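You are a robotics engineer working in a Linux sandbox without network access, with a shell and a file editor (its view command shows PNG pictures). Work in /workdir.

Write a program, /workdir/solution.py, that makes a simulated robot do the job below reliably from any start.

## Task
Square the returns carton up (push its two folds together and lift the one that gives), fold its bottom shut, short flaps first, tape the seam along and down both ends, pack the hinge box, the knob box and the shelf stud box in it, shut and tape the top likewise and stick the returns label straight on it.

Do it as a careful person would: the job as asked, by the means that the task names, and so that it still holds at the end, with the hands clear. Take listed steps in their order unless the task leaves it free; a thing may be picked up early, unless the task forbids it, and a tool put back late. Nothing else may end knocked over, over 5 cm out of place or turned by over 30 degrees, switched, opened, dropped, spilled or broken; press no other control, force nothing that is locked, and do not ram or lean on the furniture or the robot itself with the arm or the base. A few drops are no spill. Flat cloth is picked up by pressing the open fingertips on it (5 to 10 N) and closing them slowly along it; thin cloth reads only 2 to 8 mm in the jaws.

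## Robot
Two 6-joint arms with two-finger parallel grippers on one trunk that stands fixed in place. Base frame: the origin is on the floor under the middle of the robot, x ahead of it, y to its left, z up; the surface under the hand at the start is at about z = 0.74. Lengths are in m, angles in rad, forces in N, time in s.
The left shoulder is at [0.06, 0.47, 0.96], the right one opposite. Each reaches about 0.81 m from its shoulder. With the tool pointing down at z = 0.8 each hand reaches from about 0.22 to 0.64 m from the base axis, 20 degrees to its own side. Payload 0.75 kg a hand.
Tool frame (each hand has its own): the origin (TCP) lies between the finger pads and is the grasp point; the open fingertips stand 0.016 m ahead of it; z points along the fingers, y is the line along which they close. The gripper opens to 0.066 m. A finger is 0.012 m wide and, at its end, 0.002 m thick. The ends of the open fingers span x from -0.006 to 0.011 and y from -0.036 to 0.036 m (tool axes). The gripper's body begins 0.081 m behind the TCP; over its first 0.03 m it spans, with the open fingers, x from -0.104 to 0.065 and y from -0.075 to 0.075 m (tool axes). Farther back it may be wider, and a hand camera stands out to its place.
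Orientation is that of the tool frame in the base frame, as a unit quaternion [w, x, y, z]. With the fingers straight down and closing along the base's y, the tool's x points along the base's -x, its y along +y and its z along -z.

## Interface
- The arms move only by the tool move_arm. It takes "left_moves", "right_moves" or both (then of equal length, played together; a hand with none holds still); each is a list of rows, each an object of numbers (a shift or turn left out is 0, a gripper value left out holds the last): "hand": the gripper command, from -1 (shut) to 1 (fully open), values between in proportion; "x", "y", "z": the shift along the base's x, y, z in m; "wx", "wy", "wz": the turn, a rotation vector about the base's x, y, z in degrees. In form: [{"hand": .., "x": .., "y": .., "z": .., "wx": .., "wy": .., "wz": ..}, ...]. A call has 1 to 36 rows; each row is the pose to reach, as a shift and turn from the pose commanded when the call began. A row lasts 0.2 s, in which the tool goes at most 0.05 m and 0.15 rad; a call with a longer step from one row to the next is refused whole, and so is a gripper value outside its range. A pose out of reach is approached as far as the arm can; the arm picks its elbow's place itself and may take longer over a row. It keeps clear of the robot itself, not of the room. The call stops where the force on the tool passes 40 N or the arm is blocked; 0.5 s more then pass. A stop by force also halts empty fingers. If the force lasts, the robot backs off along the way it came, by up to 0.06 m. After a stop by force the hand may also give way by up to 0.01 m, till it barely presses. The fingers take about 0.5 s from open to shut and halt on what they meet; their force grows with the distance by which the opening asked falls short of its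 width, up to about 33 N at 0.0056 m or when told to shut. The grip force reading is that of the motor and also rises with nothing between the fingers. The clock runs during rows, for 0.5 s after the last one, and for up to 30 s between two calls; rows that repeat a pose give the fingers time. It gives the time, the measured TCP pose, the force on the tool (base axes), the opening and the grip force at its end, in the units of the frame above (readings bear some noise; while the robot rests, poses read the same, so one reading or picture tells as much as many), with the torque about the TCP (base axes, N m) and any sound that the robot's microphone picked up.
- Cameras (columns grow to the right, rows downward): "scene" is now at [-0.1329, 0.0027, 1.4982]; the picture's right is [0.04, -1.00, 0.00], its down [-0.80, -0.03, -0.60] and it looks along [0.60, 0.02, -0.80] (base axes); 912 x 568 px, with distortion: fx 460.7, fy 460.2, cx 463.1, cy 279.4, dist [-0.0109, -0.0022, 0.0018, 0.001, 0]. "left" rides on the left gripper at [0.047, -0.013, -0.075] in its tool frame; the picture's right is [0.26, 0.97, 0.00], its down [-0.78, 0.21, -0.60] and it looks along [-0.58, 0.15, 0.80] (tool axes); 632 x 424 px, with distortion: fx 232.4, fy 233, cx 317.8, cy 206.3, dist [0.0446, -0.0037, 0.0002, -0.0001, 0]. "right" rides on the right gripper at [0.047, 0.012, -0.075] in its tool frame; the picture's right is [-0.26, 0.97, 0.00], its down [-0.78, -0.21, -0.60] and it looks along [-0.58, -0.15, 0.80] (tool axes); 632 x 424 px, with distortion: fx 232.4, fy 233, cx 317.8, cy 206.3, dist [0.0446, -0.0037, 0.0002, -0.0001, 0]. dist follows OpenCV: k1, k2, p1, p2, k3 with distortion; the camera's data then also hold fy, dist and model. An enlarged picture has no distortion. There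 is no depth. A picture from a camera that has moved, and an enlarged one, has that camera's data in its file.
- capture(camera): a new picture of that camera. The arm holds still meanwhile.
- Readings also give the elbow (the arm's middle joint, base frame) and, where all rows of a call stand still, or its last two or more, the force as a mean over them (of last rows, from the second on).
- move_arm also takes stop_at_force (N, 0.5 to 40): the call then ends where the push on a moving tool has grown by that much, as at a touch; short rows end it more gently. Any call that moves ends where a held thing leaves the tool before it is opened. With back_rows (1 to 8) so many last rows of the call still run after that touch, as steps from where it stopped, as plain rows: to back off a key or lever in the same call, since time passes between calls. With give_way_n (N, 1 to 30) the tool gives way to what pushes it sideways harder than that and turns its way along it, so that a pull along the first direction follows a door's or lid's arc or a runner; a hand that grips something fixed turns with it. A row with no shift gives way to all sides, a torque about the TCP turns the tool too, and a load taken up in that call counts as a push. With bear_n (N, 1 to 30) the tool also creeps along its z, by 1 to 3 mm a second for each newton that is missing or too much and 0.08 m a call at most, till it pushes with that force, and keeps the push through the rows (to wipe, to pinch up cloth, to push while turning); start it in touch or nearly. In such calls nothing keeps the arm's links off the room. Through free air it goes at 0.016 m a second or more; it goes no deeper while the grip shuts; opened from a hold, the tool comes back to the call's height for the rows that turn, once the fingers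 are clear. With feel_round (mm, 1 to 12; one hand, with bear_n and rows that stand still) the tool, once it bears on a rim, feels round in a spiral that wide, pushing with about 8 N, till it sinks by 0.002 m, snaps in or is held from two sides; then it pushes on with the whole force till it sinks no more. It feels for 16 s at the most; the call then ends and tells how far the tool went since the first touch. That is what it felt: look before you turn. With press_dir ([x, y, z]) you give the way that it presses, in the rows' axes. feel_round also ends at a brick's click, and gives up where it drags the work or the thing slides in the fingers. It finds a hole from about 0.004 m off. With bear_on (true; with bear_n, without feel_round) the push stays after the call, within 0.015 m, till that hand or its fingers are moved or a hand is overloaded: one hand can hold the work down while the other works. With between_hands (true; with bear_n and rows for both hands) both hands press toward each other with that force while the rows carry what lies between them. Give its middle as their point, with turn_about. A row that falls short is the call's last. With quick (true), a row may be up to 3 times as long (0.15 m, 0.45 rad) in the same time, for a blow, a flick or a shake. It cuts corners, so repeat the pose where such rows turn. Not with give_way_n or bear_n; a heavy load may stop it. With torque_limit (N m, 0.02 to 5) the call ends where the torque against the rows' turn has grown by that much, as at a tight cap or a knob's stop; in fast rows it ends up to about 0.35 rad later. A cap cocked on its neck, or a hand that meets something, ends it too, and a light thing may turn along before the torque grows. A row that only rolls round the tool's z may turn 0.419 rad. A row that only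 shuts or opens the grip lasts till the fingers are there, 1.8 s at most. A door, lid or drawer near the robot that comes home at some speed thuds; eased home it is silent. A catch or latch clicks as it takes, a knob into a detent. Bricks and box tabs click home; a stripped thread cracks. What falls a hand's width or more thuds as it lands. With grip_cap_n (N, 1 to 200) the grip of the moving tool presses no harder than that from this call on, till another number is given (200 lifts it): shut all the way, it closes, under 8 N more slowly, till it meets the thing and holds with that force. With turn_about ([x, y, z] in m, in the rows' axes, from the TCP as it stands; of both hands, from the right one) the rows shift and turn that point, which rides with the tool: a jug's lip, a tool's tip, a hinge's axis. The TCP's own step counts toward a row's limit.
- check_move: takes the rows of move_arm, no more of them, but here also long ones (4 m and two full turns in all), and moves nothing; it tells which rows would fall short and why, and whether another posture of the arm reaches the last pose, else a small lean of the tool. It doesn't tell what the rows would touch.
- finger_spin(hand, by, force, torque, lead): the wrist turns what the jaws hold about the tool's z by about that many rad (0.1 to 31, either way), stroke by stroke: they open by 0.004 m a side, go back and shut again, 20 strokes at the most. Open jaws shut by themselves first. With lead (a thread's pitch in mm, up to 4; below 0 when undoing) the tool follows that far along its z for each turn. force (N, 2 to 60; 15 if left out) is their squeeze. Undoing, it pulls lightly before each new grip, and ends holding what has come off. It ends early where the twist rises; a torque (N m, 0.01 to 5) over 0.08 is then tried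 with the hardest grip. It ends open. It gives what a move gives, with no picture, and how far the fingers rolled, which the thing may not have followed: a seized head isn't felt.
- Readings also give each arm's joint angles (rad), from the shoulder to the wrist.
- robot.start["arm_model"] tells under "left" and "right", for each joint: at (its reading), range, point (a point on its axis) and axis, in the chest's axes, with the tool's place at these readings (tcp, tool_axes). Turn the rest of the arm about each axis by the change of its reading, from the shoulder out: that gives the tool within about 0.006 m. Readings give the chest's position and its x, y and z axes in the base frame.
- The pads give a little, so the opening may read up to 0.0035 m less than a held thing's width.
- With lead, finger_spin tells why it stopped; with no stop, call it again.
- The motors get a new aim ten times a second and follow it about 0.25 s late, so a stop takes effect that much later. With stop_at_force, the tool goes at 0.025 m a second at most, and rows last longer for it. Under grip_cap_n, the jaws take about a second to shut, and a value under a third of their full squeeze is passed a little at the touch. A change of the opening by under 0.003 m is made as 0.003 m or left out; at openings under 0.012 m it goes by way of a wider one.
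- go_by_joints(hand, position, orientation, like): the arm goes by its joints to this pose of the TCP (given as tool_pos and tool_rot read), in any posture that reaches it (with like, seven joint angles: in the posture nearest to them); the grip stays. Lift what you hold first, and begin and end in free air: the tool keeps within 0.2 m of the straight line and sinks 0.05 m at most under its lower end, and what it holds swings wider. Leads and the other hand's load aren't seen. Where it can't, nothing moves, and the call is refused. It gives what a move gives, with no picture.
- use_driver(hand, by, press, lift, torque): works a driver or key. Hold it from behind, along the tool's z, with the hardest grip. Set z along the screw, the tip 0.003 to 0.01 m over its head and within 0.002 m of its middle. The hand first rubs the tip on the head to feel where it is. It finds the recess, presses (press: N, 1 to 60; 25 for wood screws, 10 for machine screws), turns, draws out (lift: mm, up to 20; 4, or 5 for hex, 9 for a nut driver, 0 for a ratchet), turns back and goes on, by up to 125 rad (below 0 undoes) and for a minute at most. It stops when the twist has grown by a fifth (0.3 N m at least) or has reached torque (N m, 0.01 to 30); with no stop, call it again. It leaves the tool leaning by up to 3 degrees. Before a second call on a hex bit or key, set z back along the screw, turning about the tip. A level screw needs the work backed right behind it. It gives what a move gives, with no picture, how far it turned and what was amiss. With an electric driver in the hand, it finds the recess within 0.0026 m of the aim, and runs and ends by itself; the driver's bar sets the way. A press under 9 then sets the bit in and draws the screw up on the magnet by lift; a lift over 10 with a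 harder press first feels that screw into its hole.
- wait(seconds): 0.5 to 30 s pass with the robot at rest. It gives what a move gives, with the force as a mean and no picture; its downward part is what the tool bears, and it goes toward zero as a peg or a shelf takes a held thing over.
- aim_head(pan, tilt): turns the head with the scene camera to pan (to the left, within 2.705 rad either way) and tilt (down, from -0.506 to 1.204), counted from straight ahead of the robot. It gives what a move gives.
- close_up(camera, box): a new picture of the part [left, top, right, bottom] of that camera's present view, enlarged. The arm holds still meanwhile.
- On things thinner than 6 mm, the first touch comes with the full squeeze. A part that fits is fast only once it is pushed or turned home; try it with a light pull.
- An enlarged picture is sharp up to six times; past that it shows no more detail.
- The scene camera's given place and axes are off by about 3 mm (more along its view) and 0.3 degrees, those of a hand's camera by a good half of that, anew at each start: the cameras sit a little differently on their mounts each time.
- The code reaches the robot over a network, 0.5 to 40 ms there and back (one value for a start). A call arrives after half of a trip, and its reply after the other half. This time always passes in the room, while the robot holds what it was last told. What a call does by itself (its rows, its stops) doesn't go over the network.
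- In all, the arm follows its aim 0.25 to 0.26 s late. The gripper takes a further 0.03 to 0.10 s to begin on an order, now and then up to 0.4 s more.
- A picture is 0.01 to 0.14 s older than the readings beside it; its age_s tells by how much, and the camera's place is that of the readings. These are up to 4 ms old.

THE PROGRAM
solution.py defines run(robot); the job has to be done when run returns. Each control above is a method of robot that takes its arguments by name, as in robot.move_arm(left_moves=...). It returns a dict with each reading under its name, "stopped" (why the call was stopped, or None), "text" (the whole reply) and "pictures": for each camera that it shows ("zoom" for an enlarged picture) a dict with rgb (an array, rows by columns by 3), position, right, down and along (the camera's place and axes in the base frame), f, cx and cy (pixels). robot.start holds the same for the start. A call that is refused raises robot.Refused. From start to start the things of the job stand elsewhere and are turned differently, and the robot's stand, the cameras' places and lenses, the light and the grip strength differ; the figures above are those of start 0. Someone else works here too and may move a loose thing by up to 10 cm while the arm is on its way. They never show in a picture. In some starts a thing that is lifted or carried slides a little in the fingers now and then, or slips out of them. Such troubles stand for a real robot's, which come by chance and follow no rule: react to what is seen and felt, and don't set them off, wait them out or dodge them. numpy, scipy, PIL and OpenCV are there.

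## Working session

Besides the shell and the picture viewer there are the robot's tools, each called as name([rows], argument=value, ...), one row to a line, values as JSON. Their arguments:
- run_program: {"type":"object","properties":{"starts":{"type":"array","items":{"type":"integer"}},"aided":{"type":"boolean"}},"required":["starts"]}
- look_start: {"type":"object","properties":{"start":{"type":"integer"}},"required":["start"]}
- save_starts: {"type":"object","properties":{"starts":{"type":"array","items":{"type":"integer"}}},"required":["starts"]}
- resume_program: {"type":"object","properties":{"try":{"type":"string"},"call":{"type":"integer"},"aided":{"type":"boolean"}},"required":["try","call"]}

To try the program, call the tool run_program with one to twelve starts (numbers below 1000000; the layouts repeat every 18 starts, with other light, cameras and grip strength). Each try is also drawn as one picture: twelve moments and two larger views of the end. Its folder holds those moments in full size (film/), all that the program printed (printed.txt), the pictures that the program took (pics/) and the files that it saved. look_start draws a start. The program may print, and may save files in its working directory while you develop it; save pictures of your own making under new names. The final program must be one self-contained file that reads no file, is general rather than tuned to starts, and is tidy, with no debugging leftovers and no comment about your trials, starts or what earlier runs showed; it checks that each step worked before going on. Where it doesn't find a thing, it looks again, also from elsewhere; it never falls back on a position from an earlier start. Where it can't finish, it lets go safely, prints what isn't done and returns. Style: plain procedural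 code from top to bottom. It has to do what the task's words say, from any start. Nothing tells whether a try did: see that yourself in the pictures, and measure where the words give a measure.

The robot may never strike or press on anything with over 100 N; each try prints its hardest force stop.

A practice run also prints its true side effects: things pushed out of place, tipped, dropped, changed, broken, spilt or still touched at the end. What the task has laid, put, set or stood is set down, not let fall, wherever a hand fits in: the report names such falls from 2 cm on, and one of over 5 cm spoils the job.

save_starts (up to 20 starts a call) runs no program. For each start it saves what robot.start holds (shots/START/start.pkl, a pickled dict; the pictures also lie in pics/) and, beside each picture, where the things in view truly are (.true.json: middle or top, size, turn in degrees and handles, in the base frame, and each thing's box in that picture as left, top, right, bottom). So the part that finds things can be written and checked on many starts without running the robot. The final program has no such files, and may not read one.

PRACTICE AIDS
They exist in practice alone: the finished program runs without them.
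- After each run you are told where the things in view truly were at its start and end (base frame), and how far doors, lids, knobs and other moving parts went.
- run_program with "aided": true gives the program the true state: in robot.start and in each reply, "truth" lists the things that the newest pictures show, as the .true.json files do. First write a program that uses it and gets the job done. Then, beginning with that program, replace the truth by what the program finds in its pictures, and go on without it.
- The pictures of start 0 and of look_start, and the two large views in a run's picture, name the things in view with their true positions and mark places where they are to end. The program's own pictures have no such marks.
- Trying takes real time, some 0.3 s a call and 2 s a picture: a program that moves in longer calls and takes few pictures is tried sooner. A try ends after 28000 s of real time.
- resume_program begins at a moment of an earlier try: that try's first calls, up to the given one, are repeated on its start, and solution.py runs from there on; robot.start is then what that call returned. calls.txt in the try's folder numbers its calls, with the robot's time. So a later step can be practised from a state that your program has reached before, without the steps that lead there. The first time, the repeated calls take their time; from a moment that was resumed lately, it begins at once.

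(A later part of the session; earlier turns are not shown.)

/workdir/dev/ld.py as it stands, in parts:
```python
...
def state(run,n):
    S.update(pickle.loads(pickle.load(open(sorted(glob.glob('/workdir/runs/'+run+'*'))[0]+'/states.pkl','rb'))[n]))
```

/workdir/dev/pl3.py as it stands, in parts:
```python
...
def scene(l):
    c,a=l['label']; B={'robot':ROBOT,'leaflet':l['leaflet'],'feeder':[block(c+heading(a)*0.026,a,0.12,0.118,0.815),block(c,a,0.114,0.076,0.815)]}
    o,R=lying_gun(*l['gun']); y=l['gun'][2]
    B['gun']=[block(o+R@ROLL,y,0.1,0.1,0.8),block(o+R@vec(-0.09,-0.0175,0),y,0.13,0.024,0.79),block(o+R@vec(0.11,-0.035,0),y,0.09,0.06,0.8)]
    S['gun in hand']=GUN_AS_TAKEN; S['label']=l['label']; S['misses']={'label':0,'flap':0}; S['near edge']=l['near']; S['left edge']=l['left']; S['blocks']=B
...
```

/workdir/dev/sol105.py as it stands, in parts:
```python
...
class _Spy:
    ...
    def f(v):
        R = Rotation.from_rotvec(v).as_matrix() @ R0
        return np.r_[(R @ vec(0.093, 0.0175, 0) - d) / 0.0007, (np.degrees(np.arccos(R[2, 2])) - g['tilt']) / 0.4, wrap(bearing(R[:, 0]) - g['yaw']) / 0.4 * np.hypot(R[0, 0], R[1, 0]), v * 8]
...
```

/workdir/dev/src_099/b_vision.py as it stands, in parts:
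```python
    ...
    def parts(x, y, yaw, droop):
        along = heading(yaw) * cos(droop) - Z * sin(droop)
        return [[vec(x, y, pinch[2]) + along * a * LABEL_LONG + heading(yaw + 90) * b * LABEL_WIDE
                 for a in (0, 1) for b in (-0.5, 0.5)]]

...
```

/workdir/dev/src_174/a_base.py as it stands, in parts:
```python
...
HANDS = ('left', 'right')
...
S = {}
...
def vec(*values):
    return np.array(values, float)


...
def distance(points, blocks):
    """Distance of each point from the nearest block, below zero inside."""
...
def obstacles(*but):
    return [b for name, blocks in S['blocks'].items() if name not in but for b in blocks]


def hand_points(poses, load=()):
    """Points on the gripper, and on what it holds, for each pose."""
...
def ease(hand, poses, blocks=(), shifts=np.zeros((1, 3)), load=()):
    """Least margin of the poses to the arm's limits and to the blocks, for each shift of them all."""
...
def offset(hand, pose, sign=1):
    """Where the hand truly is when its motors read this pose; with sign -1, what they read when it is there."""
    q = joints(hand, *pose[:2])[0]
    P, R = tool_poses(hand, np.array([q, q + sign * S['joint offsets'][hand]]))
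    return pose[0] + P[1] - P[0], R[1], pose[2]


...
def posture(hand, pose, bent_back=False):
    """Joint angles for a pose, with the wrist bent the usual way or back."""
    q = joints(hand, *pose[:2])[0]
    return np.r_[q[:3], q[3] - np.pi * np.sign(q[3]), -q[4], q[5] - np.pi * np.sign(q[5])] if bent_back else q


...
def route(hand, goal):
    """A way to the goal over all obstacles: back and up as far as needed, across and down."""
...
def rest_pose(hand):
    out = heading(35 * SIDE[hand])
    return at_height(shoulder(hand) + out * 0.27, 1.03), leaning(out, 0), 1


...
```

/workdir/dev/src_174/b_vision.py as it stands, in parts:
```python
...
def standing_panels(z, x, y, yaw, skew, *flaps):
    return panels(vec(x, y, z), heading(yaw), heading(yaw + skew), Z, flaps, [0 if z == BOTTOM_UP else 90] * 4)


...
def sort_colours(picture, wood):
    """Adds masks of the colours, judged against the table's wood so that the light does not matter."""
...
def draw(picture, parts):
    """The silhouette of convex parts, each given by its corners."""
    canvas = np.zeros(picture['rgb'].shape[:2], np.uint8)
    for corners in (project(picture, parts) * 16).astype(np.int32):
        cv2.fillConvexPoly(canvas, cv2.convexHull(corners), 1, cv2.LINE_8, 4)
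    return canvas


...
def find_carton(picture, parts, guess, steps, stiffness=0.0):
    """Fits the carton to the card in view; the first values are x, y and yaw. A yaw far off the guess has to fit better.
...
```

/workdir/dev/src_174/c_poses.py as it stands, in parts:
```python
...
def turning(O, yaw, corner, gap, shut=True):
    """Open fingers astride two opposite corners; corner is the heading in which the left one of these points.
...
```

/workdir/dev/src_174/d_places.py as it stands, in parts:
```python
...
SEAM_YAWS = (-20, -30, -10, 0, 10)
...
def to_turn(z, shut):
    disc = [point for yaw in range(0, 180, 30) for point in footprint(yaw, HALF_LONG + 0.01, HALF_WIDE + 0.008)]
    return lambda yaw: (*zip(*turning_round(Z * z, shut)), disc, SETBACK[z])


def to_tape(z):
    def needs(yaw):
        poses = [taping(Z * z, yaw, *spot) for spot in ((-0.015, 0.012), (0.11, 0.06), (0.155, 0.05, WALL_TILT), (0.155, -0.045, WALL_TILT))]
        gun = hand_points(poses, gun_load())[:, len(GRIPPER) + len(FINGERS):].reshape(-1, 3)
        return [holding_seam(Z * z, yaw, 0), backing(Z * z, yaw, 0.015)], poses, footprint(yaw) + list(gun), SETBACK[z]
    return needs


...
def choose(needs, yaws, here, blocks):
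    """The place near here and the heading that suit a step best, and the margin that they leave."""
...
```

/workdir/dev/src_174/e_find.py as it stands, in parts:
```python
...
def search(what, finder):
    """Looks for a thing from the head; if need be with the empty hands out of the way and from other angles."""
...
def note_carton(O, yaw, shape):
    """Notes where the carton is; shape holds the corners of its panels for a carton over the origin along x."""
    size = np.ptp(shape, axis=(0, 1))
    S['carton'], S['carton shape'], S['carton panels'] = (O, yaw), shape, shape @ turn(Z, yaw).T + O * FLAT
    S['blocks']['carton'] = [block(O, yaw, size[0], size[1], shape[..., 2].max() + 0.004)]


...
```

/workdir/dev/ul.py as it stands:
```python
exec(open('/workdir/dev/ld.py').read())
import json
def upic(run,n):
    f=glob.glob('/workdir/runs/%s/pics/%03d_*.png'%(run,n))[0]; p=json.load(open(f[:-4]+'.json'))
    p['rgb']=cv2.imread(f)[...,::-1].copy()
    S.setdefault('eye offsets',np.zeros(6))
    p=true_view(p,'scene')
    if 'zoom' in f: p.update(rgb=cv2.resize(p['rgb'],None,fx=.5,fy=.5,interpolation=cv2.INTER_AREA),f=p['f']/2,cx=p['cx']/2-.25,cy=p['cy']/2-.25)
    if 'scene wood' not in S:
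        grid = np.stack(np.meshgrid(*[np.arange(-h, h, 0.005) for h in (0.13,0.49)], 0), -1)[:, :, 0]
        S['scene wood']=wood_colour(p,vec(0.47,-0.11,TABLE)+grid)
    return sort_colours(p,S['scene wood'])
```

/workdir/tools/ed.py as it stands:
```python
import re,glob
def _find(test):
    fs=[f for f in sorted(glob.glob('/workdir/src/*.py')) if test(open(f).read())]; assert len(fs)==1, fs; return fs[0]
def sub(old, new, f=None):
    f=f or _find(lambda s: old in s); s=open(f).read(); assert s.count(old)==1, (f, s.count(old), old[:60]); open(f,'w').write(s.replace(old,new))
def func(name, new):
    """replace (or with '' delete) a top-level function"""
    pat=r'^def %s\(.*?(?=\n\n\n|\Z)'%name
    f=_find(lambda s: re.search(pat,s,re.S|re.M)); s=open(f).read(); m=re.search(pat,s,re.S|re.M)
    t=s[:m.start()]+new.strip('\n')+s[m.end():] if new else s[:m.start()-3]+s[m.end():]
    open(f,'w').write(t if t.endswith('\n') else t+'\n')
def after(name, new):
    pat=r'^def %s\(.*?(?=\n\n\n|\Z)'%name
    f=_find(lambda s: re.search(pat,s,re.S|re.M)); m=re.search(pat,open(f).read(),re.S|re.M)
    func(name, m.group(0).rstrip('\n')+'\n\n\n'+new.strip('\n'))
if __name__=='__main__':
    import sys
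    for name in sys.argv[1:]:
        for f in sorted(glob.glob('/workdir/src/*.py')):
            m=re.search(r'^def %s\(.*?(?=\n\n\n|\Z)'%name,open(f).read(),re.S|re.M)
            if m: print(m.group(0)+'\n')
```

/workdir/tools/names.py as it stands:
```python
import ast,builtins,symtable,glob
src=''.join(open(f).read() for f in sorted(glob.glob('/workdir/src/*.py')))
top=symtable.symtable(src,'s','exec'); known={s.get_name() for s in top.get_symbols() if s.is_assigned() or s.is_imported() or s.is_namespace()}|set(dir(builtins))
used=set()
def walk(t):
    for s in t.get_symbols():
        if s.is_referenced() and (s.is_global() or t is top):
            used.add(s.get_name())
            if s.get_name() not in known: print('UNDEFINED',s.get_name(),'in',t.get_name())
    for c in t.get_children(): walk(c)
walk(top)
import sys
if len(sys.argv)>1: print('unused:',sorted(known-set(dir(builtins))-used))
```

```bash
cd /workdir && python3 tools/ed.py arrange approach route drive stand_clear move_both; grep -n "^def " src/d_places.py src/a_base.py| cut -d: -f3- | tr '\n' ';' | cut -c1-2500
```

```text
def arrange(needs, yaws, extra=0):
    """Slides and turns the standing carton until it suits a step; extra turns it end for end on the way."""
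    O, yaw = see_standing()
    blocks = obstacles('carton')
    over = choose(to_turn(O[2], min(S['flaps']) >= 90), [0], O, blocks)[0]
    goal, goal_yaw, best = choose(needs, yaws, O, blocks)
    ends = 180 * np.floor((yaw - goal_yaw + 100) / 180) + extra
    for _ in range(8):
        by = goal_yaw + ends - yaw
        if (abs(by) < 6 and np.linalg.norm(goal - O * FLAT) < 0.009
                or abs(by) < (25 if len(yaws) > 1 else 6) and suits(needs, O, yaw - ends, best)):
            break
        persist(stroke, goal_yaw + ends, over, goal)
        halfway = (yaw + 2 * S['carton'][1]) / 3
        O, yaw = see_standing()
        yaw = halfway + wrap(yaw - halfway, 180)
        S['carton'] = O, yaw
    require(abs(goal_yaw + ends - yaw) < 30, 'the carton does not turn')
    S['carton'] = O, yaw - ends
    return S['carton']

def approach(left=None, right=None):
    """Brings the hands up to the carton as it was last seen, and makes sure that it has not been moved meanwhile."""
    travel(left, right)
    shift, turned = follow_carton()
    require(shift < 0.016 and turned < 8, 'the carton has been moved')

def route(hand, goal):
    """A way to the goal over all obstacles: back and up as far as needed, across and down."""
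    start, load, bent_back = untrimmed(hand), S['load'][hand], S['reading'][hand + '_joint angles'][5] < 0
    blocks = obstacles() + [block(X, 0, 4, 4, TABLE)]
    room = lambda clouds: distance(clouds, blocks).min(1)
    thirds = lambda rows: np.concatenate([rows[:-1] + np.diff(rows, axis=0) * k / 3 for k in (1, 2, 3)])
    lifts = ((0, 0), (0.05, 0), (0.04, 0.04), (0.1, 0), (0.1, 0.04), (0.17, 0), (0.16, 0.04), (0.25, 0))
    best = None
    for ends in sorted(((a, b) for a in lifts for b in lifts), key=np.sum):
        over = [raised(hand, shifted(pose, -back * pose[1][:, 2]), up) for pose, (up, back) in zip((start, goal), ends)]
        stations = [posture(hand, start, bent_back), posture(hand, over[0], bent_back),
                    posture(hand, over[1]), posture(hand, goal)]
        way = [start] + [pose for a, b in zip(stations, stations[1:]) if (a != b).any() for pose in swing(hand, a, b)] + [goal]
        places = thirds(np.array([pose[0] for pose in way]))
        wanted = [room(hand_points([pose], load)) - 0.004 + 0.25 * np.linalg.norm((places - pose[0]) * FLAT, axis=1)
                  for pose in (start, goal)]
        trailing = np.clip(places[:, 2] - max(start[0][2], goal[0][2]), 0, 0.028)[:, None, None] * Z
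        lack = np.maximum(np.minimum(np.minimum(*wanted), 0.03) - room(thirds(hand_points(way, load)) - trailing), 0)
        fault = np.linalg.norm(lack) - 3 * min(ease(hand, over)[0] + 0.02, 0)
        if best is None or fault < best[0] - 0.002:
            best = fault, way
        if fault < 0.002:
            break
    return [gripping(pose, goal[2]) for pose in best[1][1:]]

def drive(ways, speed=0.2, spin=40, **options):
    """Takes the hands through poses, as their motors read them, straight and in step. False if they stopped short."""
    rows = {hand: [] for hand in ways}
    last = {hand: S['command'][hand] for hand in ways}
    for i in range(max(map(len, ways.values()))):
        goals = {}
        for hand, way in ways.items():
            p, R, grip = way[min(i, len(way) - 1)]
            R = S['trim'][hand][1] @ R
            goals[hand] = within_reach(hand, p + S['trim'][hand][0], R), R, grip
        steps = max(1, int(np.ceil(5 * max(
            max(np.linalg.norm(p - last[hand][0]) / speed,
                np.degrees(np.linalg.norm(turn_between(last[hand][1], R))) / spin)
            for hand, (p, R, _) in goals.items()) - 1e-6)))
        for hand, (p, R, grip) in goals.items():
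            p0, R0 = last[hand]
            rows[hand] += [(p0 + (p - p0) * k / steps, part_turn(R0, R, k / steps), grip) for k in range(1, steps + 1)]
            last[hand] = p, R
    for first in range(0, max(map(len, rows.values())), 36):
        arguments = {}
        for hand in ways:
            p0, R0 = S['command'][hand]
            arguments[hand + '_moves'] = [
                dict(zip(('x', 'y', 'z', 'wx', 'wy', 'wz'), np.r_[p - p0, np.degrees(turn_between(R0, R))].tolist()),
                     **({} if grip is None else {'hand': float(grip)}))
                for p, R, grip in rows[hand][first:first + 36]]
        reply = call('move_arm', **arguments, **options)
        S['stopped'] = reply['stopped']
        if reply['stopped'] or 'short by' in reply['text']:
            take_stock(HANDS if reply['stopped'] else ways)
            anchor([] if reply['stopped'] else ways)
            return False
        for hand in ways:
            S['command'][hand] = rows[hand][first:first + 36][-1][:2]
    return True

def stand_clear(hands=HANDS):
    if hands:
        travel(**{hand: rest_pose(hand) for hand in hands}, exact=False)

def move_both(pairs, **options):
    return move([pair[0] for pair in pairs], [pair[1] for pair in pairs], **options)

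def footprint(yaw, half_long=HALF_LONG, half_wide=HALF_WIDE):;def to_square(yaw):;def to_stand(yaw):;def to_fold_short(yaw):;def to_turn(z, shut):;def to_tape(z):;def to_shut(z):;def to_lift(yaw):;def to_pack(yaw):;def to_label(yaw):;def margin(needs, yaw, blocks, places):;def choose(needs, yaws, here, blocks):;def suits(needs, O, yaw, best):;def plan_work():;def vec(*values):;def unit(v):;def sin(degrees):;def cos(degrees):;def heading(degrees):;def bearing(v):;def wrap(degrees, period=360):;def turn(axis, degrees):;def turn_between(a, b):;def part_turn(a, b, share):;def at_height(p, z):;def axes(z, x):;def leaning(way, lean):;def tip_at(point, R, grip=None, spot=TIP):;def shifted(pose, by):;def gripping(pose, grip):;def jaws(width):;def shoulder(hand):;def joints(hand, P, R):;def tool_poses(hand, q):;def block(centre, yaw, length, width, top):;def distance(points, blocks):;def clearance(points, blocks, shifts):;def obstacles(*but):;def hand_points(poses, load=()):;def ease(hand, poses, blocks=(), shifts=np.zeros((1, 3)), load=()):;def easiest(hand, ways, blocks, enough=0.02):;def require(condition, trouble):;def call(control, **arguments):;def as_read(hand):;def offset(hand, pose, sign=1):;def measured(hand):;def opening(hand):;def force(hand):;def untrimmed(hand):;def aim(hand, by=(0, 0, 0), grip=None):;def lag(hand):;def within_reach(hand, p, R):;def take_stock(hands):;def anchor(hands):;def drive(ways, speed=0.2, spin=40, **options):;def move(left=None, right=None, **options):;def move_both(pairs, **options):;def nudge(hands, by, **options):;def grip(hands, command, squeeze=200):;def retrim(hand, dp, dR=np.eye(3)):;def settle(hands):;def ease_off():;def relief(hand, most):;def bear_through(pairs, most):;def lower(hand, pose, slack=0.009):;def posture(hand, pose, bent_back=False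):;def swing(hand, a, b):;def raised(hand, pose, by):;def route(hand, goal):;def travel(left=None, right=None, exact=True):;def rest_pose(hand):;def stand_clear(hands=HANDS):;def press(hands, depth, most=0.1, hardest=20):;def pinch_between(way, depth):;def start_up(robot):;
```

```bash
cd /workdir && python3 tools/ed.py stroke to_turn to_tape choose margin suits swing posture rest_pose anchor take_stock at_corners cornering turning 2>/dev/null
```

```text
def stroke(goal_yaw, over, goal):
    """Takes the carton by two corners, slides it to over and turns it toward goal_yaw; once there, slides it to goal."""
    O, yaw = S['carton']
    shut = min(S['flaps']) >= 90
    room = lambda a: min(ease(hand, [pose], obstacles('carton'))[0] for hand, pose in zip(HANDS, turning(O, yaw, a, 0.028, shut)))
    corner, by = max(((a, np.clip(a + goal_yaw - yaw, min(a, 42), max(a, 138)) - a)
                      for a in yaw + 45 + 90 * np.arange(-8, 9) if 35 < a < 145),
                     key=lambda option: (min(room(option[0]), -0.008), abs(option[1]) + 100 * room(option[0])))
    last = abs(yaw + by - goal_yaw) < 1
    over, goal = (O + goal) / 2 if last and abs(by) < 30 else over, at_height(goal if last else over, O[2])
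    stage = lambda place, turned, gap: turning(at_height(place, O[2]), yaw + turned, corner + turned, gap, shut)
    approach(*stage(O, 0, 0.028))
    move_both([stage(O, 0, 0.008)], speed=0.08)
    pinch_between(heading(corner), 0.011 if shut else 0.005)
    gap = (aim('left')[0] - aim('right')[0] - np.subtract(*[pose[0] for pose in stage(O, 0, 0)])) @ heading(corner) / 2
    require(move_both([stage(over, by * k, gap) for k in np.linspace(0, 1, 2 + int(abs(by) / 12))]
                      + [stage(goal, by, gap)], speed=0.08), 'the carton does not slide')
    miss = np.mean([pose[0] - measured(hand)[0] for hand, pose in zip(HANDS, stage(goal, by, gap))], axis=0)
    move_both([stage(goal + miss, by, gap), stage(goal + miss / 2, by, 0.035)], speed=0.08)
    S['carton'] = goal, yaw + by

def to_turn(z, shut):
    disc = [point for yaw in range(0, 180, 30) for point in footprint(yaw, HALF_LONG + 0.01, HALF_WIDE + 0.008)]
    return lambda yaw: (*zip(*turning_round(Z * z, shut)), disc, SETBACK[z])

def to_tape(z):
    def needs(yaw):
        poses = [taping(Z * z, yaw, *spot) for spot in ((-0.015, 0.012), (0.11, 0.06), (0.155, 0.05, WALL_TILT), (0.155, -0.045, WALL_TILT))]
        gun = hand_points(poses, gun_load())[:, len(GRIPPER) + len(FINGERS):].reshape(-1, 3)
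        return [holding_seam(Z * z, yaw, 0), backing(Z * z, yaw, 0.015)], poses, footprint(yaw) + list(gun), SETBACK[z]
    return needs

def choose(needs, yaws, here, blocks):
    """The place near here and the heading that suit a step best, and the margin that they leave."""
    best = None
    for rank, yaw in enumerate(yaws):
        margins = margin(needs, yaw, blocks, PLACES)
        scores = np.minimum(margins, 0.025) - 0.05 * np.linalg.norm(PLACES - here * FLAT, axis=1) - 0.001 * rank
        if best is None or scores.max() > best[0]:
            best = scores.max(), PLACES[scores.argmax()], yaw, margins[scores.argmax()]
    return best[1:]

def margin(needs, yaw, blocks, places):
    left, right, solid, setback, *passages = needs(yaw)
    margins = [clearance(np.array(solid), blocks, places), places[:, 0] - S['near edge'] - setback]
    if passages:
        carton = [block(TOP, yaw, 2 * HALF_LONG, 2 * HALF_WIDE, lid(TOP)[2])]
        margins.append(np.max([clearance(hand_points(way).reshape(-1, 3), carton, -places) for way in passages], axis=0))
    return np.min(margins + [ease(hand, poses, blocks, places) for hand, poses in zip(HANDS, (left, right)) if poses], axis=0)

def suits(needs, O, yaw, best):
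    """Whether the step can as well be done where the carton is."""
    return margin(needs, yaw, obstacles('carton'), (O * FLAT)[None])[0] > min(0.012, best - 0.006)

def swing(hand, a, b):
    """Poses, a row apart, from one posture to another with all joints turning evenly."""
    P, R = tool_poses(hand, np.linspace(a, b, 101))
    turns = Rotation.from_matrix(R[1:] @ np.swapaxes(R[:-1], 1, 2)).magnitude()
    rows = np.cumsum(np.r_[0, np.maximum(np.linalg.norm(np.diff(P, axis=0), axis=1) / 0.045, turns / 0.14)])
    shares = np.interp(np.linspace(0, rows[-1], int(rows[-1]) + 2)[1:], rows, np.linspace(0, 1, 101))
    return [(p, R, None) for p, R in zip(*tool_poses(hand, a + np.outer(shares, b - a)))]

def posture(hand, pose, bent_back=False):
    """Joint angles for a pose, with the wrist bent the usual way or back."""
    q = joints(hand, *pose[:2])[0]
    return np.r_[q[:3], q[3] - np.pi * np.sign(q[3]), -q[4], q[5] - np.pi * np.sign(q[5])] if bent_back else q

def rest_pose(hand):
    out = heading(35 * SIDE[hand])
    return at_height(shoulder(hand) + out * 0.27, 1.03), leaning(out, 0), 1

def anchor(hands):
    """Gives each hand that is adrift its command anew, as a pose instead of a shift, so that its lag is true again."""
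    for hand in hands:
        if S['adrift'][hand]:
            p, R = S['command'][hand]
            try:
                reply = call('go_by_joints', hand=hand, position=p.tolist(), like=list(S['reading'][hand + '_joint angles']),
                             orientation=np.roll(Rotation.from_matrix(R).as_quat(), 1).tolist())
                S['adrift'][hand] = bool(reply['stopped'])
            except RuntimeError as refusal:
                print('Going on, although', refusal)

def take_stock(hands):
    """After a stop, or a row that fell short, the command lies only somewhere near the measured pose."""
    for hand in hands:
        S['command'][hand], S['trim'][hand], S['adrift'][hand] = as_read(hand)[:2], (np.zeros(3), np.eye(3)), True

def turning(O, yaw, corner, gap, shut=True):
    """Open fingers astride two opposite corners; corner is the heading in which the left one of these points.

    The hands lie flatter and lower on a carton that is not shut, to keep off its standing flaps.
    """
    u, n, out = heading(yaw), heading(yaw + 90), heading(corner)
    lean, height = (38, 0.025) if shut else (58, -0.005)
    swerve = np.clip(90 - corner, -28, 28)
    spot = u * HALF_LONG * np.sign(out @ u) + n * HALF_WIDE * np.sign(out @ n) + out * gap - heading(corner - swerve) * 0.033
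    way, middle = heading(corner + swerve), O + Z * height
    return tip_at(middle + spot, leaning(-way, lean), 1), tip_at(middle - spot, leaning(way, lean), 1)
```

```bash
cd /workdir && ls -d runs/1[56]*_start{12,30,48,66,84} 2>/dev/null; grep "MARK" runs/157_start84/log.txt | tail -14 | cut -c1-110; cat > /tmp/t3.py <<'P'
exec(open('dev/ld.py').read())
d='157_start84'
L=open('runs/%s/log.txt'%d).read()
m=[int(x) for x in re.findall(r'MARK (\d+) put_gun_back',L)]
state(d,m[-2]); print(S['near edge'],S['label'],S['carton'],S['flaps'],list(S['blocks']))
z=S['carton'][0][2]
for O,yaw in ((vec(0.376,-0.036,z),-5),(S['carton'])):
    note_carton(O,yaw,standing_panels(z,0,0,0,90,90,90,90,90))
    blocks=obstacles('carton')
    over = choose(to_turn(O[2], True), [0], O, blocks)[0]
    goal, goal_yaw, best = choose(to_tape(z), SEAM_YAWS, O, blocks)
    ends = 180 * np.floor((yaw - goal_yaw + 100) / 180) + 180; goal_yaw+=ends
    room = lambda a: min(ease(hand, [pose], obstacles('carton'))[0] for hand, pose in zip(HANDS, turning(O, yaw, a, 0.028, True)))
    opts=[(a, np.clip(a + goal_yaw - yaw, min(a, 42), max(a, 138)) - a) for a in yaw + 45 + 90 * np.arange(-8, 9) if 35 < a < 145]
    print(O,yaw,over,goal,goal_yaw,best,[(a,b,room(a)) for a,b in opts])
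    corner,by=max(opts,key=lambda option: (min(room(option[0]), -0.008), abs(option[1]) + 100 * room(option[0])))
    ways={}
    for hand,pose in zip(HANDS,turning(O,yaw,corner,0.028,True)):
        S['load'][hand]=(); S['trim'][hand]=np.zeros(3),np.eye(3); S['command'][hand]=offset(hand,rest_pose(hand),-1)[:2]
        S['reading'][hand+'_joint angles']=[0,0,0,0,0,1,0]
        ways[hand]=w=route(hand,offset(hand,pose,-1))
        print(hand,len(w))
        if yaw==-5:
          for p in w[::2]+w[-1:]: print('   ',p[0],p[1][:,2],posture(hand,p),'%.3f'%distance(hand_points([p]),obstacles()).min())
P
python3 /tmp/t3.py
```

```text
runs/150_start48
runs/156_start66
runs/157_start84
MARK 928 pack_box t=1077 real=1373 O[ 0.39  -0.046  0.792] y-180.0 t[-0. -0.  1.] th91.3 bb=90 bt=-60 fb=90 ft
MARK 961 pack_box t=1113 real=1415 O[ 0.39  -0.046  0.792] y-180.0 t[-0. -0.  1.] th91.3 bb=90 bt=-60 fb=90 ft
MARK 986 fold_short t=1158 real=1488 O[ 0.386 -0.045  0.792] y179.0 t[-0. -0.  1.] th91.3 bt=-60 fb=90 ft=-63 
MARK 1039 fold_long t=1207 real=1577 O[ 0.384 -0.03   0.792] y177.0 t[-0. -0.  1.] th91.3 bb=90 bt=73 fb=90 ft
MARK 1053 take_gun t=1229 real=1623 O[ 0.384 -0.03   0.792] y177.0 t[-0. -0.  1.] th91.3 bb=90 bt=73 fb=90 ft=
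MARK 1162 put_gun_back t=1332 real=1843 O[ 0.376 -0.027  0.792] y179.0 t[-0. -0.  1.] th91.3 bb=90 bt=90 fb=90
MARK 1213 arrange t=1387 real=1923 O[ 0.399 -0.076  0.792] y-21.0 t[-0. -0.  1.] th91.2 bb=90 bt=90 ft=90 lb=9
MARK 1236 take_gun t=1414 real=1971 O[ 0.399 -0.076  0.792] y-21.0 t[-0. -0.  1.] th91.2 bb=90 bt=90 fb=90 ft=
MARK 1328 put_gun_back t=1502 real=2150 O[ 0.397 -0.074  0.792] y-19.0 t[-0. -0.  1.] th91.2 bb=90 bt=90 fb=90
MARK 1377 arrange t=1558 real=2232 O[ 0.397 -0.075  0.792] y160.0 t[-0. -0.  1.] th91.2 bt=90 fb=90 ft=90 lb=9
MARK 1380 tape_seam t=1563 real=2237  
MARK 1396 arrange t=1578 real=2260 O[ 0.423 -0.147  0.792] y160.0 t[-0. -0.  1.] th91.2 bb=90 bt=90 ft=90 lb=9
MARK 1410 take_label t=1602 real=2281 O[ 0.423 -0.147  0.792] y160.0 t[-0. -0.  1.] th91.2 bb=90 bt=90 fb=90 f
MARK 1470 stick_label t=1664 real=2378  
0.2850000000000001 (array([0.575, 0.045, 0.815]), np.float64(9.634073025143934)) (array([ 0.378, -0.03 ,  0.792]), np.float64(-2.5249227690789073)) (90, 90) ['robot', 'leaflet', 'feeder', 'carton', 'gun']
[ 0.376 -0.036  0.792] -5 [ 0.39 -0.1   0.  ] [ 0.4  -0.08  0.  ] 160.0 0.029999999999999985 [(np.int64(40), np.float64(98.0), np.float64(0.0007969513215349318)), (np.int64(130), np.float64(8.0), np.float64(0.01432231789797602))]
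left 20
    [0.31  0.62  1.028] [ 0.026 -0.002 -1.   ] [ 0.55  -0.034  1.696 -0.016  1.424  0.079] 0.166
    [0.366 0.593 1.022] [ 0.059 -0.066 -0.996] [ 0.432  0.091  1.717 -0.086  1.399  0.243] 0.199
    [0.42  0.554 1.011] [ 0.078 -0.137 -0.988] [ 0.313  0.217  1.739 -0.158  1.373  0.409] 0.233
    [0.467 0.503 0.996] [ 0.08  -0.212 -0.974] [ 0.191  0.345  1.761 -0.231  1.347  0.577] 0.269
    [0.506 0.442 0.978] [ 0.067 -0.287 -0.956] [ 0.068  0.475  1.783 -0.305  1.32   0.749] 0.306
    [0.533 0.371 0.955] [ 0.038 -0.36  -0.932] [-0.058  0.608  1.806 -0.38   1.293  0.923] 0.281
    [0.547 0.293 0.928] [-0.007 -0.427 -0.904] [-0.186  0.744  1.829 -0.457  1.266  1.102] 0.206
    [0.545 0.209 0.897] [-0.067 -0.485 -0.872] [-0.317  0.882  1.853 -0.535  1.237  1.283] 0.118
    [0.526 0.129 0.863] [-0.135 -0.531 -0.836] [-0.445  1.017  1.876 -0.612  1.21   1.461] 0.035
    [0.492 0.053 0.829] [-0.21  -0.563 -0.799] [-0.57   1.149  1.899 -0.687  1.183  1.635] 0.000
    [0.492 0.053 0.829] [-0.21  -0.563 -0.799] [-0.57   1.149  1.899 -0.687  1.183  1.635] 0.000
right 18
    [ 0.312 -0.605  1.02 ] [ 0.079  0.014 -0.997] [-0.527 -0.075  1.723  0.053  1.357 -0.019] 0.151
    [ 0.355 -0.552  1.   ] [ 0.16   0.073 -0.984] [-0.353 -0.038  1.801  0.132  1.217 -0.116] 0.160
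    [ 0.387 -0.486  0.981] [ 0.224  0.155 -0.962] [-0.165  0.002  1.884  0.218  1.067 -0.221] 0.180
    [ 0.403 -0.408  0.961] [ 0.266  0.251 -0.931] [ 0.04   0.046  1.975  0.311  0.903 -0.336] 0.187
    [ 0.398 -0.327  0.942] [ 0.281  0.348 -0.894] [ 0.256  0.093  2.071  0.409  0.73  -0.456] 0.187
    [ 0.373 -0.249  0.922] [ 0.277  0.433 -0.858] [ 0.481  0.141  2.171  0.511  0.55  -0.582] 0.123
    [ 0.328 -0.181  0.901] [ 0.262  0.5   -0.825] [ 0.719  0.191  2.277  0.619  0.359 -0.714] 0.063
    [ 0.266 -0.13   0.877] [ 0.246  0.547 -0.8  ] [ 0.974  0.246  2.39   0.735  0.155 -0.857] 0.026
    [ 0.266 -0.13   0.827] [ 0.246  0.547 -0.8  ] [ 0.974  0.402  2.581  2.196  0.128 -2.328] 0.020
    [ 0.266 -0.13   0.827] [ 0.246  0.547 -0.8  ] [ 0.974  0.402  2.581  2.196  0.128 -2.328] 0.020
[ 0.378 -0.03   0.792] -2.5249227690789073 [ 0.39 -0.1   0.  ] [ 0.4  -0.08  0.  ] 160.0 0.029999999999999985 [(np.float64(42.475077230921094), np.float64(95.5249227690789), np.float64(0.0007686770493487982)), (np.float64(132.4750772309211), np.float64(5.5249227690788985), np.float64(0.008457921292455846))]
left 20
right 18
```

```bash
cd /workdir && ./b.sh 'get_bearings()
note_carton(vec(0.376,-0.036,0.792),-5,standing_panels(0.792,0,0,0,90,90,90,90,90))
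for dx,dy in ((0,0),(0.005,0),(-0.005,0),(0,0.007),(0,-0.007),(-0.005,-0.012),(-0.01,0.01)):
    pose=turning(vec(0.376+dx,-0.036+dy,0.792),-5,40,0.028,True)[1]
    try: travel(right=pose); r="ok"
    except RuntimeError as e: r=str(e)
    print("RES",dx,dy,r,S["stopped"],np.round(force("right")),np.round(S["reading"]["right_joint angles"],2),np.round(posture("right",offset("right",pose,-1)),2),np.round(1000*(measured("right")[0]-pose[0])))
    let_go(["right"])
'
```

```text
built
```

run_program(starts=[138], aided=true)

```text
start 138: the program ran to its end; ended at 159 s after 102 calls; force stops 0; side effects: none; picture: runs/175_start138/film.png
truly, at the start (base frame, m): hinge box middle [0.503, -0.082, 0.759], turned -149.0 degrees; returns carton inside top [0.467, -0.253, 0.818], turned -110.0 degrees; knob box middle [0.487, 0.038, 0.759], turned 85.0 degrees; shelf stud box middle [0.358, -0.124, 0.754], turned -162.0 degrees; returns label middle [0.578, 0.049, 0.815], turned -80.0 degrees; returns carton back wall middle [0.459, -0.409, 0.751], turned to 178.0 degrees (shut 90.0, open 0.0); returns carton back bottom flap middle [0.376, -0.379, 0.751], turned to 0.0 degrees (shut 90.0, open 0.0); returns carton back top flap middle [0.543, -0.439, 0.751], turned to 0.0 degrees (shut 90.0, open 0.0); returns carton front bottom flap middle [0.426, -0.238, 0.742], turned to 0.0 degrees (shut 90.0, open 0.0); returns carton left wall middle [0.521, -0.235, 0.748], turned to 2.0 degrees (shut 90.0, open 0.0); returns carton front top flap middle [0.593, -0.298, 0.742], turned to 0.0 degrees (shut 90.0, open 0.0); returns carton left bottom flap middle [0.441, -0.206, 0.748], turned to 0.0 degrees (shut 90.0, open 0.0); returns carton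 left top flap middle [0.601, -0.263, 0.748], turned to 0.0 degrees (shut 90.0, open 0.0); blue tape gun middle [0.494, -0.665, 0.769], turned 3.0 degrees; leaflet middle [0.78, -0.385, 0.873], turned -85.0 degrees; label feeder middle [0.604, 0.053, 0.777], turned -80.0 degrees
truly, at the end (base frame, m): hinge box middle [0.503, -0.082, 0.759], turned -149.0 degrees; returns carton inside top [0.467, -0.253, 0.818], turned -110.0 degrees; knob box middle [0.487, 0.038, 0.759], turned 85.0 degrees; shelf stud box middle [0.358, -0.124, 0.754], turned -162.0 degrees; returns label middle [0.578, 0.049, 0.815], turned -80.0 degrees; blue tape gun middle [0.494, -0.665, 0.769], turned 3.0 degrees; returns carton right bottom flap middle [0.367, -0.414, 0.744], turned to -0.0 degrees (shut 90.0, open 0.0); returns carton right wall middle [0.447, -0.443, 0.744], turned to 2.0 degrees (shut 90.0, open 0.0); returns carton back bottom flap middle [0.376, -0.379, 0.751], turned to 0.0 degrees (shut 90.0, open 0.0); returns carton back wall middle [0.459, -0.409, 0.751], turned to 178.0 degrees (shut 90.0, open 0.0); returns carton back top flap middle [0.543, -0.439, 0.751], turned to 0.0 degrees (shut 90.0, open 0.0)
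truly, parts that move: returns carton back wall turns from 90 (shut) to 0 (open) degrees: 178 at the start, 178 to 178 on the way, 178 at the end; returns carton back bottom flap turns from 90 (shut) to 0 (open) degrees: 0 at the start, 0 to 0 on the way, 0 at the end; returns carton back top flap turns from 90 (shut) to 0 (open) degrees: 0 at the start, 0 to 0 on the way, 0 at the end; returns carton front bottom flap turns from 90 (shut) to 0 (open) degrees: 0 at the start, 0 to 0 on the way, 0 at the end; returns carton left wall turns from 90 (shut) to 0 (open) degrees: 2 at the start, 2 to 2 on the way, 2 at the end; returns carton front top flap turns from 90 (shut) to 0 (open) degrees: 0 at the start, 0 to 0 on the way, 0 at the end; returns carton left bottom flap turns from 90 (shut) to 0 (open) degrees: 0 at the start, 0 to 0 on the way, 0 at the end; returns carton left top flap turns from 90 (shut) to 0 (open) degrees: 0 at the start, 0 to 0 on the way, 0 at the end
```

```bash
cd /workdir && grep "RES\|SHORT\|STOP\|calib\|offset" runs/175_start138/log.txt | cut -c1-220; sed -n 22,60p dev/harness.py
```

```text
   calibration eye [ 2. -0. -2.] [0.2 0.2 0.2] [ 0.1  0.1 -0.  -1.1  1.2  0.7] [-0.  -0.  -0.  -0.8  1.8 -1.6]
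RES 0 0 ok None [-1.  0.  0.] [ 0.97  0.21  0.    2.38  2.16  0.13 -2.29] [ 0.97  0.4   2.58  2.2   0.13 -2.33] [-0. -2. -1.]
RES 0.005 0 ok None [0. 0. 1.] [ 0.96  0.21  0.    2.37  2.18  0.14 -2.33] [ 0.96  0.41  2.58  2.13  0.13 -2.28] [ 1. -1.  1.]
RES -0.005 0 ok None [-1. -1.  0.] [ 0.99  0.21  0.    2.39  2.35  0.12 -2.47] [ 0.99  0.4   2.59  2.26  0.12 -2.38] [ 2. -1. -1.]
RES 0 0.007 ok None [ 1. -0.  1.] [ 0.98  0.22  0.    2.35  2.15  0.12 -2.26] [ 0.99  0.42  2.57  2.18  0.12 -2.3 ] [-0. -2. -1.]
RES 0 -0.007 ok None [-1. -3.  0.] [ 0.96  0.2   0.    2.4   2.22  0.13 -2.37] [ 0.96  0.39  2.59  2.2   0.14 -2.35] [-0. -1. -1.]
RES -0.005 -0.012 ok None [-1. -3.  0.] [ 0.97  0.18  0.    2.42  2.28  0.14 -2.42] [ 0.96  0.38  2.6   2.26  0.14 -2.4 ] [-1. -1. -1.]
RES -0.01 0.01 ok None [-0. -2.  2.] [ 1.03  0.22  0.    2.37  2.37  0.1  -2.45] [ 1.02  0.41  2.58  2.32  0.1  -2.41] [-1. -2. -2.]
            if name in ('capture', 'close_up') and V['keep']:
                _PICS.append((V['n'], {k: (cv2.imencode('.jpg', v, [1, 97])[1] if k == 'rgb' else v) for k, v in list(r['pictures'].values())[0].items()}, dict(T), {k: v for k, v in S.items() if k in ('carton', 'flaps', 'scene wood', 'left wood', 'right wood', 'gun in hand', 'eye offsets', 'joint offsets', 'command', 'trim', 'near edge', 'left edge')}, {k: v for k, v in S['reading'].items() if k not in ('pictures', 'truth')}))
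            if r.get('sound') and 'none' not in str(r['sound']).lower(): print('   SOUND #%d' % V['n'], r['sound'])
            if name == 'move_arm':
                if r['stopped']: print('   STOP #%d' % V['n'], r['stopped'])
                for line in r['text'].split('\n'):
                    if 'short by' in line: print('   SHORT #%d' % V['n'], line[:260])
                if V['verbose']: S['reading'] = r; V['show'] = 1
            return r
        return g
def hands(tag=''):
    r = S['reading']; s = '   %s #%d' % (tag, V['n'])
    for h in HANDS: s += ' %s%s lag%s F%s o%.0f' % (h[0], measured(h)[0], np.round(lag(h) * 1000).astype(int), np.round(r[h + '_contact_force']).astype(int), opening(h) * 1000)
    print(s)
def true_carton():
    c = T.get('returns carton'); w = [(k, T['returns carton %s wall' % k]) for k in ('left', 'right', 'back') if 'returns carton %s wall' % k in T]
    if not c or not w: return None
    th = 180 - w[0][1]['now'] if w[0][0] == 'back' else w[0][1]['now']
    u = heading(c['yaw']); t = unit(-vec(*w[0][1]['axis'])); u = unit(u - t * (u @ t)); n = np.cross(u, t)
    return vec(*c['centre']) + 0.00175 * n + 0.075 * (cos(th) * u + sin(th) * n), bearing(u), t, th
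def cs():
    c = true_carton()
    s = 'O%s y%.1f t%s th%.1f ' % (c[0], c[1], np.round(c[2], 1), c[3]) if c else ' '.join('w%.1f' % f['now'] for k, f in T.items() if 'left wall' in k) + ' '
    for k, f in sorted(T.items()):
        if 'flap' in k and abs(f['now']) > 3: s += '%s=%.0f ' % (''.join(w[0] for w in k.split()[2:4]), f['now'])
    return s
def brief():
    c = true_carton(); O, yaw = S['carton']
    return ('C%s %.0f' % (np.round((c[0] - O) @ turn(Z, yaw) * 1000).astype(int), wrap(c[1] - yaw, 180)) if c else '') + cs().split(']')[-1]
def mark(tag=''):
    d = {k: v for k, v in S.items() if k != 'robot' and not k.endswith(' view')}
    d['reading'] = {k: v for k, v in S['reading'].items() if k not in ('pictures', 'truth')}
    if 'scene view' in S: d['scene view'] = {k: (v.shape if k == 'rgb' else v) for k, v in S['scene view'].items() if k == 'rgb' or np.size(v) < 10}
    _LOG[V['n']] = _pk.dumps(d); print('MARK %d %s t=%.0f real=%.0f %s' % (V['n'], tag, S['reading']['t'], _tm.time() - V['t0'], cs()))
def _after(name, report):
    if name not in globals(): return
    f = globals()[name]
    def g(*a, **k):
        r = f(*a, **k)
```

```bash
cd /workdir && grep MARK runs/175_start138/log.txt | cut -c1-60; cat > /tmp/t4.py <<'P'
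exec(open('dev/ul.py').read())
state('175_start138',int(re.search(r'MARK (\d+) get_b',open('runs/175_start138/log.txt').read())[1]))
run='174_start138'
n=max(int(f.split('/')[-1].split('_')[0]) for f in glob.glob('runs/'+run+'/pics/*scene.png'))
p=upic(run,n); a=cv2.imread('runs/'+run+'/film/11_1405s.png'); print(n,a.shape,p['rgb'].shape)
p['rgb']=cv2.resize(a,p['rgb'].shape[1::-1])[...,::-1].copy(); sort_colours(p,S['scene wood'])
z=0.792; parts=lambda x, y, yaw: standing_panels(z, x, y, yaw, 90, 90, 90, 90, 90)
v,m=find_carton(p,parts,(0.38,-0.03,-3),(0.01,0.01,4)); print(v,m,S['near edge'],S['label'])
a=p['rgb'][...,::-1].copy(); c,_=cv2.findContours((draw(p,parts(*v))>0).astype(np.uint8),0,1); cv2.drawContours(a,c,-1,(255,0,0),1)
cv2.imwrite('m.png',cv2.resize(a[180:400,240:500],None,fx=3,fy=3))
P
python3 /tmp/t4.py
```

```text
MARK 56 get_bearings t=56 real=80 O[ 0.485 -0.338  0.746] y-
61 (400, 640, 3) (568, 912, 3)
[ 0.373 -0.035 -3.924] 0.8904910366328916 0.2850000000000001 (array([0.575, 0.045, 0.815]), np.float64(9.74106534137124))
```

View /workdir/m.png

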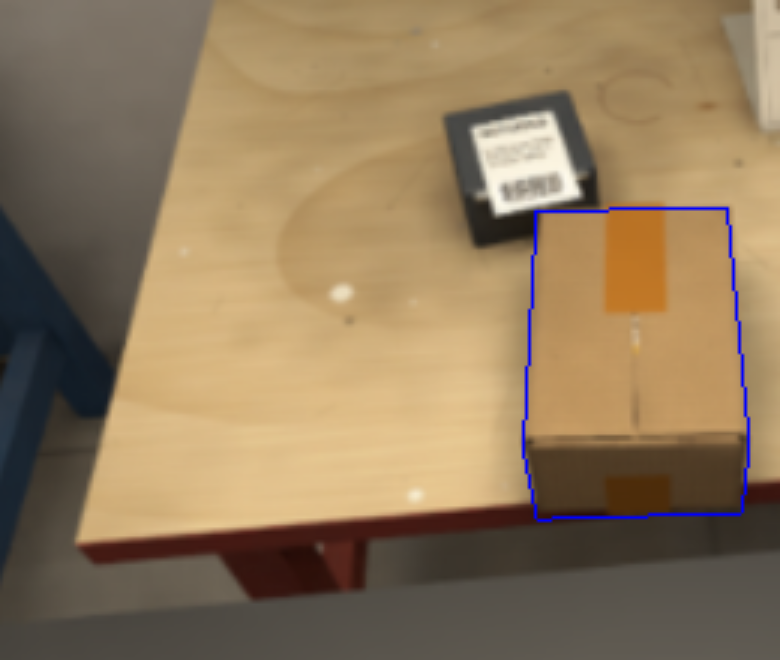

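```bash
cd /workdir && ./b.sh -r 175_start138 56 'note_carton(vec(0.373,-0.035,0.792),-4,standing_panels(0.792,0,0,0,90,90,90,90,90))
stand_clear()
for dx,dy,yaw in ((0,0,-4),(0.004,0,-5),(0.004,0.005,-6)):
    poses=turning(vec(0.373+dx,-0.035+dy,0.792),yaw,yaw+45,0.028,True)
    try: travel(*poses); r="ok"
    except RuntimeError as e: r=str(e)
    print("RES",dx,dy,r,S["stopped"],poses[0][0]); hands("at"); look_close(poses[0][0],0.3); print(T.get("label feeder"))
    let_go()
'
```

```text
built
```

resume_program(try="175_start138", call=56, aided=true)

```text
start 138: the program ran to its end; ended at 116 s after 32 calls; force stops 0; side effects: none; picture: runs/176_start138/film.png
truly, at the start (base frame, m): hinge box middle [0.503, -0.082, 0.759], turned -149.0 degrees; returns carton inside top [0.467, -0.253, 0.818], turned -110.0 degrees; knob box middle [0.487, 0.038, 0.759], turned 85.0 degrees; shelf stud box middle [0.358, -0.124, 0.754], turned -162.0 degrees; returns label middle [0.578, 0.049, 0.815], turned -80.0 degrees; returns carton back wall middle [0.459, -0.409, 0.751], turned to 178.0 degrees (shut 90.0, open 0.0); returns carton back bottom flap middle [0.376, -0.379, 0.751], turned to 0.0 degrees (shut 90.0, open 0.0); returns carton back top flap middle [0.543, -0.439, 0.751], turned to 0.0 degrees (shut 90.0, open 0.0); returns carton front bottom flap middle [0.426, -0.238, 0.742], turned to 0.0 degrees (shut 90.0, open 0.0); returns carton left wall middle [0.521, -0.235, 0.748], turned to 2.0 degrees (shut 90.0, open 0.0); returns carton front top flap middle [0.593, -0.298, 0.742], turned to 0.0 degrees (shut 90.0, open 0.0); returns carton left bottom flap middle [0.441, -0.206, 0.748], turned to 0.0 degrees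 (shut 90.0, open 0.0); returns carton left top flap middle [0.601, -0.263, 0.748], turned to 0.0 degrees (shut 90.0, open 0.0); blue tape gun middle [0.494, -0.665, 0.769], turned 3.0 degrees; leaflet middle [0.78, -0.385, 0.873], turned -85.0 degrees; label feeder middle [0.604, 0.053, 0.777], turned -80.0 degrees
truly, at the end (base frame, m): hinge box middle [0.503, -0.082, 0.759], turned -149.0 degrees; returns carton inside top [0.467, -0.253, 0.818], turned -110.0 degrees; knob box middle [0.487, 0.038, 0.759], turned 85.0 degrees; shelf stud box middle [0.358, -0.124, 0.754], turned -162.0 degrees; returns label middle [0.578, 0.048, 0.815], turned -80.0 degrees; blue tape gun middle [0.494, -0.665, 0.769], turned 3.0 degrees; returns carton right bottom flap middle [0.367, -0.414, 0.744], turned to -0.0 degrees (shut 90.0, open 0.0); returns carton right wall middle [0.447, -0.443, 0.744], turned to 2.0 degrees (shut 90.0, open 0.0); returns carton back bottom flap middle [0.376, -0.379, 0.751], turned to 0.0 degrees (shut 90.0, open 0.0); returns carton back wall middle [0.459, -0.409, 0.751], turned to 178.0 degrees (shut 90.0, open 0.0); returns carton back top flap middle [0.543, -0.439, 0.751], turned to 0.0 degrees (shut 90.0, open 0.0)
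truly, parts that move: returns carton back wall turns from 90 (shut) to 0 (open) degrees: 178 at the start, 178 to 178 on the way, 178 at the end; returns carton back bottom flap turns from 90 (shut) to 0 (open) degrees: 0 at the start, 0 to 0 on the way, 0 at the end; returns carton back top flap turns from 90 (shut) to 0 (open) degrees: 0 at the start, 0 to 0 on the way, 0 at the end; returns carton front bottom flap turns from 90 (shut) to 0 (open) degrees: 0 at the start, 0 to 0 on the way, 0 at the end; returns carton left wall turns from 90 (shut) to 0 (open) degrees: 2 at the start, 2 to 2 on the way, 2 at the end; returns carton front top flap turns from 90 (shut) to 0 (open) degrees: 0 at the start, 0 to 0 on the way, 0 at the end; returns carton left bottom flap turns from 90 (shut) to 0 (open) degrees: 0 at the start, 0 to 0 on the way, 0 at the end; returns carton left top flap turns from 90 (shut) to 0 (open) degrees: 0 at the start, 0 to 0 on the way, 0 at the end
```

```bash
cd /workdir && cut -c1-260 runs/176_start138/log.txt
```

```text
RES 0 0 ok None [0.484 0.056 0.83 ]
   at #60 l[0.489 0.055 0.833] lag[-14 -13 -12] F[1 2 8] o66 r[ 0.262 -0.126  0.829] lag[-4  0 -6] F[-2 -1  0] o66
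{'name': 'label feeder', 'centre': [0.604, 0.053, 0.777], 'size': [0.12, 0.118, 0.075], 'yaw': -80.0, 'tilt': 0, 'foot_top_z': [0.74, 0.815]}
RES 0.004 0 ok None [0.49  0.054 0.83 ]
   at #70 l[0.496 0.054 0.833] lag[-21 -18 -12] F[7 1 9] o66 r[ 0.262 -0.125  0.827] lag[ 1  7 -1] F[-2 -2  1] o66
{'name': 'label feeder', 'centre': [0.604, 0.053, 0.777], 'size': [0.12, 0.118, 0.075], 'yaw': -80.0, 'tilt': 0, 'foot_top_z': [0.74, 0.815]}
RES 0.004 0.005 ok None [0.491 0.057 0.83 ]
   at #80 l[0.499 0.058 0.833] lag[-21 -18 -13] F[6 1 8] o66 r[ 0.262 -0.116  0.829] lag[0 8 0] F[-1 -2  0] o66
{'name': 'label feeder', 'centre': [0.604, 0.053, 0.777], 'size': [0.12, 0.118, 0.075], 'yaw': -80.0, 'tilt': 0, 'foot_top_z': [0.74, 0.815]}
```

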